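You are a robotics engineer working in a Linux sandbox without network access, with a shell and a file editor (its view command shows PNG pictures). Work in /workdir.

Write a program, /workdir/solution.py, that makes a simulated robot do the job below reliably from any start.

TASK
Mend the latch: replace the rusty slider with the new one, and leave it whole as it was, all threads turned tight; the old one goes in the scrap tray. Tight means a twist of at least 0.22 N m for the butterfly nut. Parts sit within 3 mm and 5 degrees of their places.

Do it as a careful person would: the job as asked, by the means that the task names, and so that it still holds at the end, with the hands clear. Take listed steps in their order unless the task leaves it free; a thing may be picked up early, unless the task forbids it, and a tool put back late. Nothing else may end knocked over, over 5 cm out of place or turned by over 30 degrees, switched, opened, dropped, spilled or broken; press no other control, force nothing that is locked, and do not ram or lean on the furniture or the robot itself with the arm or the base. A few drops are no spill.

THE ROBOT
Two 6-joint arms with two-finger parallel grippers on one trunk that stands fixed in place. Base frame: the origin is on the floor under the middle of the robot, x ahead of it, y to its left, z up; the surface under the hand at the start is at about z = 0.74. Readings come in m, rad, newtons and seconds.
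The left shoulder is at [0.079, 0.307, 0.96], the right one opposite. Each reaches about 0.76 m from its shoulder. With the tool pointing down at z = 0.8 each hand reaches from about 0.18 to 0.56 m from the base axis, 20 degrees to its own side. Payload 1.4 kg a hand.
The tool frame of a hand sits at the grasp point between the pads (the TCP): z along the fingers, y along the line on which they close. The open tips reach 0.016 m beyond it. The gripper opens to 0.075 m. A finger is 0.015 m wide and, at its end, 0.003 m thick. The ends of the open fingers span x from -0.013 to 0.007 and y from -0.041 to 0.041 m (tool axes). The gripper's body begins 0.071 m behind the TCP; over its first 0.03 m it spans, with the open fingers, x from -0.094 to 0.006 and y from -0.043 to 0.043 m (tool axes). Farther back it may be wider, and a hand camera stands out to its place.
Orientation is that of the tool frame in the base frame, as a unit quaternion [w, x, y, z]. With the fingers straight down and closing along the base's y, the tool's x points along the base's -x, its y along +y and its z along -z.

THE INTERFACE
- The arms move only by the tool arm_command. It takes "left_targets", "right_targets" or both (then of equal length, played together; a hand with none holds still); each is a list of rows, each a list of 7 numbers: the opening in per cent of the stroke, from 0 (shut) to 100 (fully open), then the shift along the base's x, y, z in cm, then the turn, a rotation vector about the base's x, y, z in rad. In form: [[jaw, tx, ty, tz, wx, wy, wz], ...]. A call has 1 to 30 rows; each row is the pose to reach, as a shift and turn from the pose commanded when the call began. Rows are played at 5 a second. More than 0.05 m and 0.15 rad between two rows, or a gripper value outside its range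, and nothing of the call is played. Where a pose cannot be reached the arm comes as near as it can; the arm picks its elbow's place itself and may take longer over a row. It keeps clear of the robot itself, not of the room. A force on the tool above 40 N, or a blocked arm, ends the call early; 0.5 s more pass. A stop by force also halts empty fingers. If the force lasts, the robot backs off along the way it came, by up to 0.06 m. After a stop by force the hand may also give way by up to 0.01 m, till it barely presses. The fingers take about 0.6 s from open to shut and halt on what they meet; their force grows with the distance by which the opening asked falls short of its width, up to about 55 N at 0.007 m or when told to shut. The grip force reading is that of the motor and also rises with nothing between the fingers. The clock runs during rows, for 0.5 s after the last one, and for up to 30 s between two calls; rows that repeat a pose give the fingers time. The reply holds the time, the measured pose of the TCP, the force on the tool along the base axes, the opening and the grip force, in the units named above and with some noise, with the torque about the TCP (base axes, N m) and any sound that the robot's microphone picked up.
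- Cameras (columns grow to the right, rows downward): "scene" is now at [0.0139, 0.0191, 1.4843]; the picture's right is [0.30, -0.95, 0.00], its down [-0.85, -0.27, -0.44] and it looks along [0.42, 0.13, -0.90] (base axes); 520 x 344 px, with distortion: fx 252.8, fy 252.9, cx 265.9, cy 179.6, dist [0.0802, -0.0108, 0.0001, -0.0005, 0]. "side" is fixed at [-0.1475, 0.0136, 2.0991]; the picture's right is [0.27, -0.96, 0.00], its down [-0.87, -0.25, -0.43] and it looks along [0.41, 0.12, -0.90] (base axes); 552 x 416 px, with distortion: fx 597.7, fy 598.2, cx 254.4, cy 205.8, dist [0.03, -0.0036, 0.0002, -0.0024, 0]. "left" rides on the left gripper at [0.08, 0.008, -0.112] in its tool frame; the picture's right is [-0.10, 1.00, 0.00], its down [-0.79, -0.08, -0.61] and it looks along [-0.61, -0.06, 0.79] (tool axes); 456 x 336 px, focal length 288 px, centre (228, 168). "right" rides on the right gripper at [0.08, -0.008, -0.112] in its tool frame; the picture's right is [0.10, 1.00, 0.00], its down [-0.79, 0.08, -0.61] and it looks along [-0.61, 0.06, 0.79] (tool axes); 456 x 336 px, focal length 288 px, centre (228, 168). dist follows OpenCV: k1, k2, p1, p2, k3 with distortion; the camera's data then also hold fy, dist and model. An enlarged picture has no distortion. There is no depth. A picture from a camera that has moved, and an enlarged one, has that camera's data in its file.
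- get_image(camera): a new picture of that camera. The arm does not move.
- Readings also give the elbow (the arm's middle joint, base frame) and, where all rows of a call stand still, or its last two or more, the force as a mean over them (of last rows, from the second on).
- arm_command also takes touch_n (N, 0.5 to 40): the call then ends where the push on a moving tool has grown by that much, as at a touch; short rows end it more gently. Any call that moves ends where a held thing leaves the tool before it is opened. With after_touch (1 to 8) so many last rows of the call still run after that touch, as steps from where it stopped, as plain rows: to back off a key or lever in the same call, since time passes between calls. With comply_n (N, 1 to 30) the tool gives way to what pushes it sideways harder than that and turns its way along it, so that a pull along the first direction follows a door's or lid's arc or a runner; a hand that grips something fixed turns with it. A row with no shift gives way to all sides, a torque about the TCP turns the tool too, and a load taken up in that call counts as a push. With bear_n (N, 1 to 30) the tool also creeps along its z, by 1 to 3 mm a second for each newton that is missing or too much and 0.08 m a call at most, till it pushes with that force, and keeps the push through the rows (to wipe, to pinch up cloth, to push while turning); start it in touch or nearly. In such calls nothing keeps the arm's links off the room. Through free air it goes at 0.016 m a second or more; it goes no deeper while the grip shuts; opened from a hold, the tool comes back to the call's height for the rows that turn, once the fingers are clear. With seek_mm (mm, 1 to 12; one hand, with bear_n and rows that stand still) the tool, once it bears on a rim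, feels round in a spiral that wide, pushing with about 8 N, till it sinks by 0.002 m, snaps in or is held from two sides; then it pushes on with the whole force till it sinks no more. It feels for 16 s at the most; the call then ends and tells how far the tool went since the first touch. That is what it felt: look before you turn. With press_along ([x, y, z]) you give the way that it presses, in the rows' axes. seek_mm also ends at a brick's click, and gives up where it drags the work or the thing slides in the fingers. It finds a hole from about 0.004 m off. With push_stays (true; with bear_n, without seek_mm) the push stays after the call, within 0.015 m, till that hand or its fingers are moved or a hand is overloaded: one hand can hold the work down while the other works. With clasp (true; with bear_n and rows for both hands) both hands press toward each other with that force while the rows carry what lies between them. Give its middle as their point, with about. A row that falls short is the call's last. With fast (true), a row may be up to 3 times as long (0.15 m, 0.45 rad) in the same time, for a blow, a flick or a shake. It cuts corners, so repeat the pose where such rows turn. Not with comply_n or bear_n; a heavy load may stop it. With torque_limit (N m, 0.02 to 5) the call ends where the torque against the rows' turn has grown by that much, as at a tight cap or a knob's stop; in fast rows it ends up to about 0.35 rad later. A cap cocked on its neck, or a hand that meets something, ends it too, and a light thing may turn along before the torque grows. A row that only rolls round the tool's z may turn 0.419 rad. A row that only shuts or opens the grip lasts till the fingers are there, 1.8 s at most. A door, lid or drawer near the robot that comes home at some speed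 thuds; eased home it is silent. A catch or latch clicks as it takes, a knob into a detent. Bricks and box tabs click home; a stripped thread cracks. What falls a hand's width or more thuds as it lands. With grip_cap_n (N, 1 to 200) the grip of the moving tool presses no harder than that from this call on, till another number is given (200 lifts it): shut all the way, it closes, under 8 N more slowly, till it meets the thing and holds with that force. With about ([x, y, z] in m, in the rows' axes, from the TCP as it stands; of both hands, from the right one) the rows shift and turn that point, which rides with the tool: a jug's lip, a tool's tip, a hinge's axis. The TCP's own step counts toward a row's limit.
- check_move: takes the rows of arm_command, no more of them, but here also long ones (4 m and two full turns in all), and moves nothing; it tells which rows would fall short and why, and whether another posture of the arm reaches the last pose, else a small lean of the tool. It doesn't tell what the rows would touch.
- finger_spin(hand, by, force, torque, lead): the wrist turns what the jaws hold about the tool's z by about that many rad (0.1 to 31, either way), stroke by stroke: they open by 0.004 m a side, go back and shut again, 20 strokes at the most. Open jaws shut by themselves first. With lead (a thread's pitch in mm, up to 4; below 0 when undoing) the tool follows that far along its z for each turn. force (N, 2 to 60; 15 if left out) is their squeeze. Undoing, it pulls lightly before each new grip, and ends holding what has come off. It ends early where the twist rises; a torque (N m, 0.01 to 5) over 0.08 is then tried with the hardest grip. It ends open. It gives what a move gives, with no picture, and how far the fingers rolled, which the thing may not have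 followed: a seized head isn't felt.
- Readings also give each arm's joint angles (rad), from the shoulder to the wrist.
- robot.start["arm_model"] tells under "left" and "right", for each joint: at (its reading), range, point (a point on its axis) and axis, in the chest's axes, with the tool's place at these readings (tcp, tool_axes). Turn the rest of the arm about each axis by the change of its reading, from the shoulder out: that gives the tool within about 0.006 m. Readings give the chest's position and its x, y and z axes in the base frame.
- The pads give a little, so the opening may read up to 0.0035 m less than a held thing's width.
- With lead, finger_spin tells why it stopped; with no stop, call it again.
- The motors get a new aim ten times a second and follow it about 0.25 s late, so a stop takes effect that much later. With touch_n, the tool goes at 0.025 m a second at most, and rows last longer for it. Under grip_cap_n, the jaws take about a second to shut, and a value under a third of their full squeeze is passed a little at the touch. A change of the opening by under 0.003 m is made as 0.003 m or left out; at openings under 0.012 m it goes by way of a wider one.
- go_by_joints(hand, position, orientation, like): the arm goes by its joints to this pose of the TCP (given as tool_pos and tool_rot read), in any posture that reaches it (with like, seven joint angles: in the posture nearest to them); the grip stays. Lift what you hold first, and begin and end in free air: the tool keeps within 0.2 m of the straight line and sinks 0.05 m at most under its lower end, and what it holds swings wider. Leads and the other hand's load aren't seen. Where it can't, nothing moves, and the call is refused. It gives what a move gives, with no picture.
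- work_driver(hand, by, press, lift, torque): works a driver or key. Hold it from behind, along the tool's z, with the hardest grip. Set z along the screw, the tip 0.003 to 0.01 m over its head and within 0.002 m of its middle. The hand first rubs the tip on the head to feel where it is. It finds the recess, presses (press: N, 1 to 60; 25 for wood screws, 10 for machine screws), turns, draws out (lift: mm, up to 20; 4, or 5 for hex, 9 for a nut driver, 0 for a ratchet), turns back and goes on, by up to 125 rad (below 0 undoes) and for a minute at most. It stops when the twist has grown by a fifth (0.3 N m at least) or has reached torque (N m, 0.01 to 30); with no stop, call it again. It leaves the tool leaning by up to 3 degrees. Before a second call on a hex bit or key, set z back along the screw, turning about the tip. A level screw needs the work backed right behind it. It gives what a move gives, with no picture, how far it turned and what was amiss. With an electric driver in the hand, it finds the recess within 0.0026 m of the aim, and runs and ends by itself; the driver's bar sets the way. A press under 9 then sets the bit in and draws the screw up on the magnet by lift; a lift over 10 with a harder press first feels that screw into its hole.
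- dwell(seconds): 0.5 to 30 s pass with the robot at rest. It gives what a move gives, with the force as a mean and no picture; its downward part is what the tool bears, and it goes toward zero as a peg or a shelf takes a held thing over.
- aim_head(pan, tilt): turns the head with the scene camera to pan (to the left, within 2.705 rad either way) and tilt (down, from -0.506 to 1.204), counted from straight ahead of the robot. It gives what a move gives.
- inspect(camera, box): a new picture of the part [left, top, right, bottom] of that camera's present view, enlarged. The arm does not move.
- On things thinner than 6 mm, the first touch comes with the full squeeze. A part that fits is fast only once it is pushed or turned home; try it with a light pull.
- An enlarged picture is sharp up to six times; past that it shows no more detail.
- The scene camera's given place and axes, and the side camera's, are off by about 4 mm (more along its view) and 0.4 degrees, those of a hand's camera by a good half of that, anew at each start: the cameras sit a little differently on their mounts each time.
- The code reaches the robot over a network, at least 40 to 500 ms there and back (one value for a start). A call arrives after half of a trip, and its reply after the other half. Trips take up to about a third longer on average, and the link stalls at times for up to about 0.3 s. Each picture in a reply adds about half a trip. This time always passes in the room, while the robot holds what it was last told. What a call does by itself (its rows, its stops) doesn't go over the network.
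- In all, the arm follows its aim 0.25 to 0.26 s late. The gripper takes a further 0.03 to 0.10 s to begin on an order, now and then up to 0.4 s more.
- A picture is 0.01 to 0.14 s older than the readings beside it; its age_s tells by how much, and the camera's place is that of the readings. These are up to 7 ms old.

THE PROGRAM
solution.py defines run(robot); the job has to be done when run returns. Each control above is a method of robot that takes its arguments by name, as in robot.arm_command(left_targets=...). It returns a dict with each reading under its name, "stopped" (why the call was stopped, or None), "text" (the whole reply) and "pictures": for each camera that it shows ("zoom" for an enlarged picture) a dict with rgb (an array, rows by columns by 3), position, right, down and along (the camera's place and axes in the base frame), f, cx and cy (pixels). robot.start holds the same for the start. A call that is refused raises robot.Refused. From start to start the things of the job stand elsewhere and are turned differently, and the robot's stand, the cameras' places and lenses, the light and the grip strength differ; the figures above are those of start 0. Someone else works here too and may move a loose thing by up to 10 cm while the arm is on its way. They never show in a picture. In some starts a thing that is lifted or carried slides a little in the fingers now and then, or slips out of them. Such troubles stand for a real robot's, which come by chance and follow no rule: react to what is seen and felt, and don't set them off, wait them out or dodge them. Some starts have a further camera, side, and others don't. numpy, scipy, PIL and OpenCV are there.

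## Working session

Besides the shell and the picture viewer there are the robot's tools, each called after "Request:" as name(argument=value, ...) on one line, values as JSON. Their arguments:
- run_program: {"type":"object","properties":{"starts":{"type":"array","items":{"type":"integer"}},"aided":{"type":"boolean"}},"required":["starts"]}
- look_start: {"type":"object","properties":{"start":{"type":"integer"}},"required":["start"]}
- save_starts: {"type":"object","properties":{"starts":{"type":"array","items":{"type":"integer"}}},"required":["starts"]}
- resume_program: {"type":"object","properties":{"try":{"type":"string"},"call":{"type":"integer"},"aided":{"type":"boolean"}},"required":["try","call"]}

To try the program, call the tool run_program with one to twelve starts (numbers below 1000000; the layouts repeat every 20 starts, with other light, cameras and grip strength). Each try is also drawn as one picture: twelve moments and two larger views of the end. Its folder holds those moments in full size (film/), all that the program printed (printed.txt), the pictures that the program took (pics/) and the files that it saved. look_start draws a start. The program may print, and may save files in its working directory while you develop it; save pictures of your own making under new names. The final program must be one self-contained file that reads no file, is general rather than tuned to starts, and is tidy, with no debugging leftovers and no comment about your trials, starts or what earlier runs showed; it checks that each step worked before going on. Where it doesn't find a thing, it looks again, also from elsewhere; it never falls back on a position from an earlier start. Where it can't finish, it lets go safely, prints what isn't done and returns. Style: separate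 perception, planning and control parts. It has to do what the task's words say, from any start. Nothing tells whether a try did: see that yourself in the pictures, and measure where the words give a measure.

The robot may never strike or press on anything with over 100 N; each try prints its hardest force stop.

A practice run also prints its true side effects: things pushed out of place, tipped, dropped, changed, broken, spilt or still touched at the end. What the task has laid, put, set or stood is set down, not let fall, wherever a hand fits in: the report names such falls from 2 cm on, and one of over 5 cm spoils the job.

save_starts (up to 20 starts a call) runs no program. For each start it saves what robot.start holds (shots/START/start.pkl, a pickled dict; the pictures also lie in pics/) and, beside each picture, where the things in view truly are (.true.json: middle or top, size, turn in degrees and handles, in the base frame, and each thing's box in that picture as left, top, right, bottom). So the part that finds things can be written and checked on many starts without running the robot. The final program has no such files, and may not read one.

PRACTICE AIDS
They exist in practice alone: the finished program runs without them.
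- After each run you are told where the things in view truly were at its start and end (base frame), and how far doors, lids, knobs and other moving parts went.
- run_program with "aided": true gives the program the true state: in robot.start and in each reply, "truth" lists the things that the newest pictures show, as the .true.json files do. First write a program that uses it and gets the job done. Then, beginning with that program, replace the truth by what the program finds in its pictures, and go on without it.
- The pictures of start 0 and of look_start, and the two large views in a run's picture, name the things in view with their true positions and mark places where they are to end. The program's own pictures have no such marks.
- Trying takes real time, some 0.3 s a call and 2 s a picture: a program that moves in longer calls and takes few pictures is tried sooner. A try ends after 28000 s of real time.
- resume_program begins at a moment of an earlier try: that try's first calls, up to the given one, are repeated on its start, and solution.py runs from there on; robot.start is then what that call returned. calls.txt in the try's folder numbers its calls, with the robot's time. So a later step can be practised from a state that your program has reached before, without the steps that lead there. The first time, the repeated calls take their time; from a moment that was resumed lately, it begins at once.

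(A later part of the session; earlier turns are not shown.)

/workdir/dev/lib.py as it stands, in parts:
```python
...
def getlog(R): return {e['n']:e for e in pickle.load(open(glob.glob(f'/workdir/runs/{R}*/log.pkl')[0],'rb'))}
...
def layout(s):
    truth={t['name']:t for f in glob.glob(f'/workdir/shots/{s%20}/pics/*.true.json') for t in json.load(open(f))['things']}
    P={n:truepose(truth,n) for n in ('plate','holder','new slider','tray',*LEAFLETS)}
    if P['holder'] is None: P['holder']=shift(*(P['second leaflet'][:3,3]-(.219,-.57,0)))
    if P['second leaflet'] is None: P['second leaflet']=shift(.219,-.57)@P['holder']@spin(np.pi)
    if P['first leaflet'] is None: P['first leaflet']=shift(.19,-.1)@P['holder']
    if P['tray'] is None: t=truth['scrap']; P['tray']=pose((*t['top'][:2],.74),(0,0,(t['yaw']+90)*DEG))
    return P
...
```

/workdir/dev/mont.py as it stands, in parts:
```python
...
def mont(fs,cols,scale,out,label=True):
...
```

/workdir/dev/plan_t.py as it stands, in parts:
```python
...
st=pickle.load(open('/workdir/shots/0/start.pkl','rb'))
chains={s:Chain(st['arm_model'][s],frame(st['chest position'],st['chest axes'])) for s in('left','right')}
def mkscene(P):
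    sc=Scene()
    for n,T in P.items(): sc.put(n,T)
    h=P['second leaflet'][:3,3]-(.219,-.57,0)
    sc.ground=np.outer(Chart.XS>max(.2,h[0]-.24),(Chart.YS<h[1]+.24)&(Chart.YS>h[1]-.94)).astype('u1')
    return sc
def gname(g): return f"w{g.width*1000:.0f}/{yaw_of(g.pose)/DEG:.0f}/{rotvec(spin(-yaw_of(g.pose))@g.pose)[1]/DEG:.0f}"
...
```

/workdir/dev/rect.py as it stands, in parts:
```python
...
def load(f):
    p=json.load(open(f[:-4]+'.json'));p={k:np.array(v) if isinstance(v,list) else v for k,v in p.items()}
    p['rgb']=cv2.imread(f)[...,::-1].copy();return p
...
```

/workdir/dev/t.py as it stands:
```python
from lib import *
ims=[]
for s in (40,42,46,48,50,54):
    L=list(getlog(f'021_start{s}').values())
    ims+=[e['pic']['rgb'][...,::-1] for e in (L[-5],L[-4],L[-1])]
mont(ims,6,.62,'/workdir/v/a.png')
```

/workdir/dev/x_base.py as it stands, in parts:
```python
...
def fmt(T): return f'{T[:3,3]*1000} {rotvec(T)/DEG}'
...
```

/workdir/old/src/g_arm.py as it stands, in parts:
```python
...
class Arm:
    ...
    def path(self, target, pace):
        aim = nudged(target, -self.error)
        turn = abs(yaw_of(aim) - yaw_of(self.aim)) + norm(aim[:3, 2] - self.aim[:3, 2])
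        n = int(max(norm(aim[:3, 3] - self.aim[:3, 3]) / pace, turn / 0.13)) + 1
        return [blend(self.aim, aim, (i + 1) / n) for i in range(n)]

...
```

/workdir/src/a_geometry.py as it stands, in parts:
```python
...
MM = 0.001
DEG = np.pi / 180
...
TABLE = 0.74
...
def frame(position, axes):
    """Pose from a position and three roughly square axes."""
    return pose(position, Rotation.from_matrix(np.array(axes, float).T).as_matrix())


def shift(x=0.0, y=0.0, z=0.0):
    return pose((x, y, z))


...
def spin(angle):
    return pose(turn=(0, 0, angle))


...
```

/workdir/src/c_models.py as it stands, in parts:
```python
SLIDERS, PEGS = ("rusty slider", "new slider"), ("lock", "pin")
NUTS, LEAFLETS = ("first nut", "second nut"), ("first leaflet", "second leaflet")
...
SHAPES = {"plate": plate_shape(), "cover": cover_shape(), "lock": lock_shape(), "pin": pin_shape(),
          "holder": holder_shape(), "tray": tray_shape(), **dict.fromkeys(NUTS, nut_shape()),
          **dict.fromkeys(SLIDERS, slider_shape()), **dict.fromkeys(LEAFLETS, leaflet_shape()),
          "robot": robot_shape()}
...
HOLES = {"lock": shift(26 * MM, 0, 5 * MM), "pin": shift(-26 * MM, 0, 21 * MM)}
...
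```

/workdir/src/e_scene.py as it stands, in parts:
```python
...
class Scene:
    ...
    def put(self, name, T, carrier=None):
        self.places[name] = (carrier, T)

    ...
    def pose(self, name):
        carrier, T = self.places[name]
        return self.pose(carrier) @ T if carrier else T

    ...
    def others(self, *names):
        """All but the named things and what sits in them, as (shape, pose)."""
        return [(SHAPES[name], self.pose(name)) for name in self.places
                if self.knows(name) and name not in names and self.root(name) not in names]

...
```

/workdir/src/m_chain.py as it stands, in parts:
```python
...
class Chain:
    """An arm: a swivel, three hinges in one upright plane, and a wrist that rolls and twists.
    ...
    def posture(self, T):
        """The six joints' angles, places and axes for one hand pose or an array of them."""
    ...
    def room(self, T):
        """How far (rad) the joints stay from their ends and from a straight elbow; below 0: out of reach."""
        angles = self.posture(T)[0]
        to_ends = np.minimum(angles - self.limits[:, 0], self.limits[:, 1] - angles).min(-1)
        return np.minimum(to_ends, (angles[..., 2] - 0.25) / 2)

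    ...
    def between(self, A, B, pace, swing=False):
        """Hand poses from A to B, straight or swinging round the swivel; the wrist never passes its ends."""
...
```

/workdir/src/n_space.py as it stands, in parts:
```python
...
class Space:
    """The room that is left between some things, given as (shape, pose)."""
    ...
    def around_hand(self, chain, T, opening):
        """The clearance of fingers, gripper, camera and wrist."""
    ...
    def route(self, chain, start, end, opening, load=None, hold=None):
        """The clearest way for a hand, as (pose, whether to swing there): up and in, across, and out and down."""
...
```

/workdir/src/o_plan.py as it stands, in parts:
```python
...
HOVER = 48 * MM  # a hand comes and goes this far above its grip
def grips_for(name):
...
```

```bash
cd /workdir; sed -n 18,85p src/m_chain.py; grep -E '^(98|99|101)\b' runs/025_start64/calls.txt | cut -c1-400
```

```text
    def __init__(self, model, chest):
        points = apply(chest, np.array(model["point"])[self.JOINTS])
        axes = unit(np.array(model["axis"])[self.JOINTS] @ chest[:3, :3].T)
        hand = chest @ frame(model["tcp"], model["tool_axes"]) @ TOOL_TO_HAND
        wrist = points[5] + axes[5] * (axes[5] @ (points[4] - points[5]))
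        self.base = points[0] * (1, 1, 0)
        self.wrist = apply(inv(hand), wrist)
        out = unit((wrist - self.base) * (1, 1, 0))
        self.shoulder, elbow, knuckle, wrist = (np.array([*points[1:4], wrist]) - self.base) @ (out + 1j * UP)
        self.upper, self.fore = abs(elbow - self.shoulder), abs(knuckle - elbow)
        self.knuckle = (knuckle - wrist) * np.exp(1j * np.arctan2(out @ hand[:3, 2], hand[2, 2]))
        angles, _, own_axes = self.posture(hand)
        travel = (np.array(model["range"]) - np.array(model["at"])[:, None])[self.JOINTS]
        self.limits = angles[:, None] + np.sort(travel * np.sign((axes * own_axes).sum(1))[:, None])

    def posture(self, T):
        """The six joints' angles, places and axes for one hand pose or an array of them."""
        x, y, z, at = np.moveaxis(T[..., :3, :], -1, 0)
        wrist = T[..., :3, :3] @ self.wrist + at
        out = unit((wrist - self.base) * (1, 1, 0))
        side, plane = np.cross(UP, out), out + 1j * UP
        nod = np.arctan2((out * z).sum(-1), z[..., 2])
        knuckle = ((wrist - self.base) * plane).sum(-1) + self.knuckle * np.exp(-1j * nod)
        span = knuckle - self.shoulder
        bend = np.arccos(np.clip((abs(span) ** 2 - self.upper ** 2 - self.fore ** 2) / (2 * self.upper * self.fore), -1, 1))
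        lift = np.angle(span) + np.angle(self.upper + self.fore * np.exp(1j * bend))
        angles = [np.arctan2(out[..., 1], out[..., 0]), -lift, bend, nod + lift - bend,
                  -np.arcsin((side * z).sum(-1).clip(-1, 1)), np.arctan2((side * x).sum(-1), (side * y).sum(-1))]

        def spatial(flat):
            return (np.conj(flat)[..., None] * plane).real
        hinges = [self.base + spatial(p) for p in
                  (0j, self.shoulder, self.shoulder + self.upper * np.exp(1j * lift), knuckle)]
        axes = [spatial(1j), side, side, side, spatial(np.exp(-1j * nod)), z]
        return np.stack(angles, -1), np.stack([*hinges, wrist, wrist], -2), np.stack(axes, -2)

    def jacobian(self, T):
        _, places, axes = self.posture(T)
        return np.c_[np.cross(axes, T[:3, 3] - places), axes].T

    def room(self, T):
        """How far (rad) the joints stay from their ends and from a straight elbow; below 0: out of reach."""
        angles = self.posture(T)[0]
        to_ends = np.minimum(angles - self.limits[:, 0], self.limits[:, 1] - angles).min(-1)
        return np.minimum(to_ends, (angles[..., 2] - 0.25) / 2)

    def bearing(self, T):
        return np.arctan2(T[1, 3] - self.base[1], T[0, 3] - self.base[0])

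    def between(self, A, B, pace, swing=False):
        """Hand poses from A to B, straight or swinging round the swivel; the wrist never passes its ends."""
        def numbers(T):
            bearing, heading = self.bearing(T), yaw_of(T)
            place = (bearing, norm((T[:3, 3] - self.base)[:2]), T[2, 3]) if swing else T[:3, 3]
            return np.r_[place, bearing + wrap(heading - bearing), rotvec(spin(-heading) @ T)]

        def hand(n):
            place = self.base + (n[1] * np.cos(n[0]), n[1] * np.sin(n[0]), n[2]) if swing else n[:3]
            return shift(*place) @ spin(n[3]) @ pose(turn=n[4:])
        a, b = numbers(A), numbers(B)
        length = norm((b - a)[:3] * (max(a[1], b[1]) if swing else 1, 1, 1))
        count = int(max(length / pace, norm((b - a)[3:]) / min(0.12, 5 * pace))) + 1
        return [hand(n) for n in np.linspace(a, b, count + 1)[1:]]

    @property
    def parked(self):
        """A hand pose beside the robot, out of the other arm's way and of the head's sight."""
        return shift(*self.base) @ spin(np.sign(self.base[1]) * 80 * DEG) @ shift(0.22, 0, TABLE + 0.25)
98 281.1 s arm_command
99 285.5 s arm_command
101 291.2 s arm_command
```

```bash
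cd /workdir/dev; cat plan_t.py | head -20; cat > /tmp/a.py <<'E'
from plan_t import *
ch=Chain(st['arm_model']['left'],frame(st['chest position'],st['chest axes']))
np.set_printoptions(precision=2)
print(ch.limits.T)
F=pickle.load(open('/workdir/runs/025_start64/fix.pkl','rb'))
for f in F:
    if 92<f['n']<104:
        a,p,_=ch.posture(f['read']); print(f['n'],fmt(f['read']),a,'\n',(p[2:5]*1000).round().tolist())
A=[]
for d in glob.glob('/workdir/runs/02[56]*/fix.pkl'):
    for f in pickle.load(open(d,'rb')):
        if f['side']=='left':
            a,p,_=ch.posture(f['read']); A.append((*a,*p[3],int(d.split('start')[1][:2]),f['n']))
A=np.array(A)
for k in (0,3,4,5,8): print(k); o=A[:,k].argsort(); print(A[np.r_[o[:2],o[-2:]]])
L=getlog('025_start64'); ims=[L[100]['pic']['rgb'][...,::-1],cv2.resize(cv2.imread('/workdir/runs/025_start64/film/04_270s.png'),(456,336))]; mont(ims,2,1.5,'/workdir/v/a.png')
E
PYTHONPATH=. python3 /tmp/a.py
```

```text
from lib import *
st=pickle.load(open('/workdir/shots/0/start.pkl','rb'))
chains={s:Chain(st['arm_model'][s],frame(st['chest position'],st['chest axes'])) for s in('left','right')}
def mkscene(P):
    sc=Scene()
    for n,T in P.items(): sc.put(n,T)
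    h=P['second leaflet'][:3,3]-(.219,-.57,0)
    sc.ground=np.outer(Chart.XS>max(.2,h[0]-.24),(Chart.YS<h[1]+.24)&(Chart.YS>h[1]-.94)).astype('u1')
    return sc
def gname(g): return f"w{g.width*1000:.0f}/{yaw_of(g.pose)/DEG:.0f}/{rotvec(spin(-yaw_of(g.pose))@g.pose)[1]/DEG:.0f}"
def sim(P):
    sc=mkscene(P); pl=Planner(sc,chains); out=[]; at={s:c.parked for s,c in chains.items()}
    def go(side,T,op,load=None,hold=None):
        o='left' if side=='right' else 'right'
        if not np.allclose(at[o],chains[o].parked): Space(sc.others()).route(chains[o],at[o],chains[o].parked,.04); at[o]=chains[o].parked
        Space(sc.others()).route(chains[side],at[side],T,op,load,hold); at[side]=T
    for name,car in (('lock','holder'),('pin','holder'),('rusty slider','tray'),('new slider','plate'),('pin','plate'),(NUTS[0],0),(NUTS[1],0),('lock','plate')):
        try:
            if not car: s,g,c=pl.choose_grip(name); out.append(f'nut:{s[0]}{gname(g)}={c:.1f}'); continue
            for k in range(5):Traceback (most recent call last):
  File "/tmp/a.py", line 1, in <module>
    from plan_t import *
  File "/workdir/dev/plan_t.py", line 1, in <module>
    from lib import *
  File "/workdir/dev/lib.py", line 2, in <module>
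    for f in sorted(glob.glob('/workdir/src/*.py')): exec(compile(open(f).read(),f,'exec'))
                                                     ~~~~^^^^^^^^^^^^^^^^^^^^^^^^^^^^^^^^^^
  File "/workdir/src/a_geometry.py", line 4, in <module>
    import cv2
ModuleNotFoundError: No module named 'cv2'
```

```bash
cd /workdir/dev; cp /tmp/a.py t.py; python3 t.py
```

```text
[[-3.02 -3.11 -0.21 -2.87 -1.54 -2.06]
 [ 2.58  0.49  2.81  0.21  1.54  2.06]]
93 [510.7  -30.11 814.3 ] [-13.95 -26.58 -58.08] [-0.6  -0.63  0.85 -0.68 -0.19 -0.39] 
 [[252.0, 168.0, 1116.0], [456.0, 29.0, 1061.0], [483.0, 10.0, 995.0]]
100 [574.41  49.59 837.1 ] [-29.13 -34.02 -93.1 ] [-0.32 -0.4   0.35 -0.21 -0.65 -1.29] 
 [[310.0, 218.0, 1063.0], [549.0, 139.0, 1077.0], [567.0, 133.0, 1005.0]]
102 [540.49  53.19 775.06] [-33.21 -27.88 -91.77] [-0.33 -0.41  0.6  -0.34 -0.66 -1.29] 
 [[308.0, 215.0, 1065.0], [542.0, 135.0, 1018.0], [553.0, 132.0, 945.0]]
0
[[ -1.14  -0.84   1.47  -0.35   0.14  -0.34   0.23  -0.06   1.01  54.   163.  ]
 [ -1.12  -0.88   1.43  -0.25   0.15  -0.33   0.23  -0.06   1.03  54.   161.  ]
 [  1.11  -0.76   1.12  -0.45  -0.5   -1.5    0.26   0.7    1.05  65.   102.  ]
 [  1.11  -0.74   1.18  -0.55  -0.52  -1.5    0.26   0.7    1.03  65.   104.  ]]
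3
[[ 0.16 -1.43  2.37 -1.58 -0.1  -0.14  0.26  0.33  1.02 67.   74.  ]
 [ 0.16 -1.43  2.37 -1.58 -0.09 -0.14  0.26  0.33  1.02 67.   74.  ]
 [ 0.57 -0.64  0.74 -0.07  0.    1.76  0.47  0.56  1.09 61.   50.  ]
 [ 0.62 -0.64  0.81 -0.07  0.01  0.93  0.45  0.58  1.07 61.   89.  ]]
4
[[ -0.33  -0.41   0.6   -0.34  -0.66  -1.29   0.54   0.14   1.02  64.   102.  ]
 [ -0.32  -0.4    0.35  -0.21  -0.65  -1.29   0.55   0.14   1.08  64.   100.  ]
 [  0.09  -0.72   1.15  -0.47   0.49   1.57   0.51   0.34   1.03  77.    96.  ]
 [  0.09  -0.73   1.17  -0.48   0.49   1.57   0.5    0.34   1.03  77.   122.  ]]
5
[[  0.45  -0.72   0.96  -0.3    0.19  -1.82   0.48   0.5    1.07  72.   139.  ]
 [  0.45  -0.67   0.99  -0.37   0.19  -1.82   0.48   0.5    1.04  72.   130.  ]
 [  0.55  -0.62   0.88  -0.19   0.03   1.78   0.47   0.55   1.05  61.   136.  ]
 [ -0.91  -0.58   0.76  -0.21  -0.15   1.86   0.36  -0.09   1.06  69.    86.  ]]
8
[[  0.59  -1.24   2.22  -1.55  -0.36  -0.5    0.27   0.44   1.    67.    83.  ]
 [ -0.44  -1.11   1.96  -0.76  -0.3    1.08   0.33   0.17   1.01  65.   122.  ]
 [ -0.32  -1.54   2.04  -0.55  -0.02  -1.31   0.3    0.22   1.1   65.   233.  ]
 [ -0.02  -1.15   1.55  -0.42  -0.44  -1.51   0.42   0.29   1.1   64.   230.  ]]
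```

```bash
cd /workdir/dev; grep -m12 examine ../runs/025_start64/trace.txt | cut -c1-80; cat > t.py <<'E'
from plan_t import *
ch=chains['left']
P=layout(64); print({k:fmt(v) for k,v in P.items() if 'leaf' in k})
F=pickle.load(open('/workdir/runs/025_start64/fix.pkl','rb'))
sc=mkscene(P)
for f in F:
    if 99<f['n']<104:
        for n in (*LEAFLETS,'robot'):
            sp=Space([(SHAPES[n],sc.pose(n))]); print(f['n'],n,sp.around_hand(ch,f['true'],.026)*1000,fmt(f['true']))
L=getlog('025_start64'); ims=[L[100]['pic']['rgb'][...,::-1],cv2.resize(cv2.imread('/workdir/runs/025_start64/film/04_270s.png'),(456,336)),cv2.resize(cv2.imread('/workdir/runs/025_start64/film/05_380s.png'),(456,336))]; mont(ims,3,1.2,'/workdir/v/a.png')
E
python3 t.py
```

```text
16 18s  examine plate 0.60 [436 288 740] [-0 -0 -104]
17 18s  examine tray 0.59 [423 -78 740] [-0 -0 -158]
18 18s  examine first leaflet 0.75 [668 464 740] [0 0 -0]
19 18s  examine second leaflet 0.69 [715 7 740] [0 0 179]
20 18s  examine holder 0.74 [497 575 740] [0 0 -0]
21 18s  examine new slider 0.75 [446 67 740] [0 0 173]
277 816s  examine plate 0.61 [436 288 740] [-0 -0 -104]
278 816s  examine tray 0.58 [434 -70 740] [-0 -0 -159]
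279 816s  examine first leaflet 0.75 [668 464 740] [0 0 -0]
280 816s  examine second leaflet 0.69 [719 7 740] [0 0 179]
281 816s  examine holder 0.71 [493 572 740] [0 0 0]
331 997s  examine plate 0.61 [436 288 740] [-0 -0 -104]
{'first leaflet': '[680. 480. 740.] [0. 0. 0.]', 'second leaflet': '[709.  10. 740.] [  0.   0. 180.]'}
100 first leaflet 30.0 [579.2  45.  839.6] [-29.8 -35.8 -93.9]
100 second leaflet -14.569924943813227 [579.2  45.  839.6] [-29.8 -35.8 -93.9]
100 robot 30.0 [579.2  45.  839.6] [-29.8 -35.8 -93.9]
102 first leaflet 30.0 [546.   51.9 777.7] [-34.4 -29.4 -92.7]
102 second leaflet 11.978683341325382 [546.   51.9 777.7] [-34.4 -29.4 -92.7]
102 robot 30.0 [546.   51.9 777.7] [-34.4 -29.4 -92.7]
```

View /workdir/v/a.png

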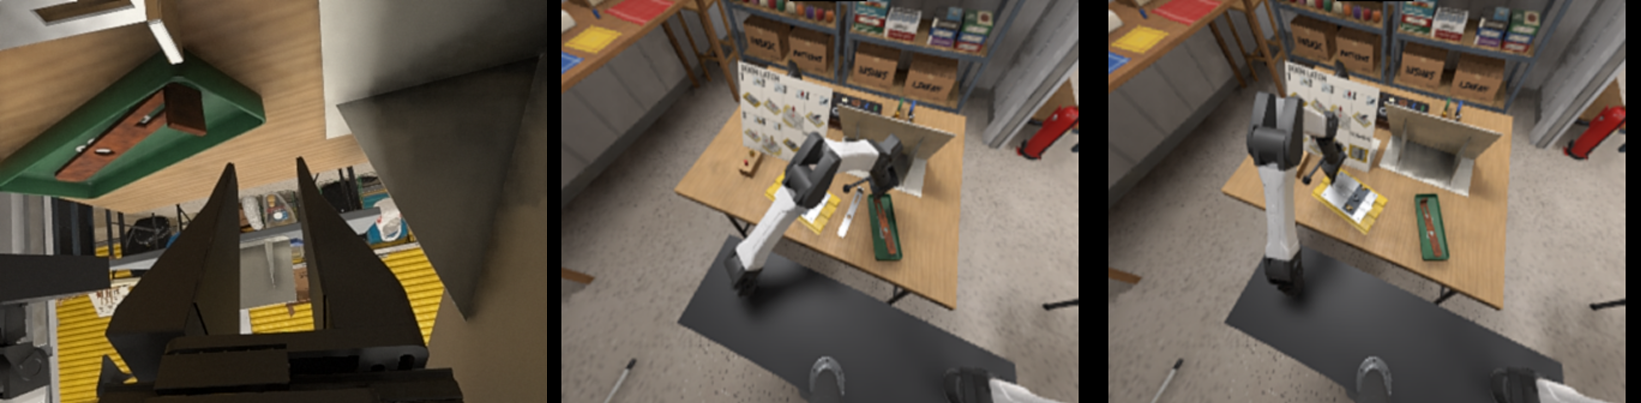

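```bash
cd /workdir/dev; cat > t.py <<'E'
from plan_t import *
ch=chains['left']
P={'plate':(436,288,-104),'tray':(423,-78,-158),'first leaflet':(668,464,0),'second leaflet':(715,7,179),'holder':(497,575,0),'new slider':(446,67,173)}
P={k:shift(x*MM,y*MM,TABLE)@spin(a*DEG) for k,(x,y,a) in P.items()}
sc=mkscene(P); sc.put('rusty slider',shift(5*MM,0,4*MM)@spin(8*DEG),'tray')
for p in PEGS: sc.put(p,HOLES[p],'holder')
G={gname(g):g for g in grips_for('new slider')}
A=shift(z=HOVER)@sc.pose('rusty slider')@G['w6/90/-30'].pose; B=shift(z=HOVER)@sc.pose('new slider')@G['w6/90/-40'].pose
sp=Space(sc.others()); lf=Space([(SHAPES[LEAFLETS[1]],P[LEAFLETS[1]])])
legs=sp.route(ch,A,B,.026); path=[A]
for T,sw in legs: print(fmt(T),sw); path+=ch.between(path[-1],T,.02,sw)
for T in path:
    a,p,ax=ch.posture(T); print(T[:3,3]*1000,p[4]*1000,(p[4]+ax[4]*.097)*1000,'%.0f %.0f'%(sp.around_hand(ch,T,.026)*1000,lf.around_hand(ch,T,.026)*1000),'%.2f'%ch.room(T))
E
python3 t.py
```

```text
[509.2 -33.2 808.8] [-15.7 -27.2 -58.6] False
[546.5  48.2 806.7] [-33.7 -29.8 -92.6] False
[546.5  48.2 806.7] [-33.7 -29.8 -92.6] False
[509.2 -33.2 808.8] [482.7  12.8 988.7] [ 553.9  -35.6 1033.5] 28 30 0.32
[509.2 -33.2 808.8] [482.7  12.8 988.7] [ 553.9  -35.6 1033.5] 28 30 0.32
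[514.5 -21.6 808.5] [490.5  30.7 987. ] [ 563.8  -15.1 1031.2] 27 30 0.33
[519.8  -9.9 808.2] [499.3  48.5 985.2] [ 574.9    5.2 1027.9] 27 30 0.33
[525.2   1.7 807.9] [509.   66.  983.3] [ 587.4   25.2 1023.4] 26 30 0.33
[530.5  13.3 807.6] [519.6  83.2 981.3] [ 601.    44.8 1017.6] 26 30 0.31
[535.8  24.9 807.3] [531.2  99.8 979.2] [ 615.7   63.9 1010.3] 29 30 0.27
[541.1  36.6 807. ] [543.6 115.8 977. ] [ 631.3   82.4 1001.5] 29 30 0.21
[546.5  48.2 806.7] [556.7 131.  974.6] [647.2 100.3 991. ] 5 5 0.13
[546.5  48.2 806.7] [556.7 131.  974.6] [647.2 100.3 991. ] 5 5 0.13
```

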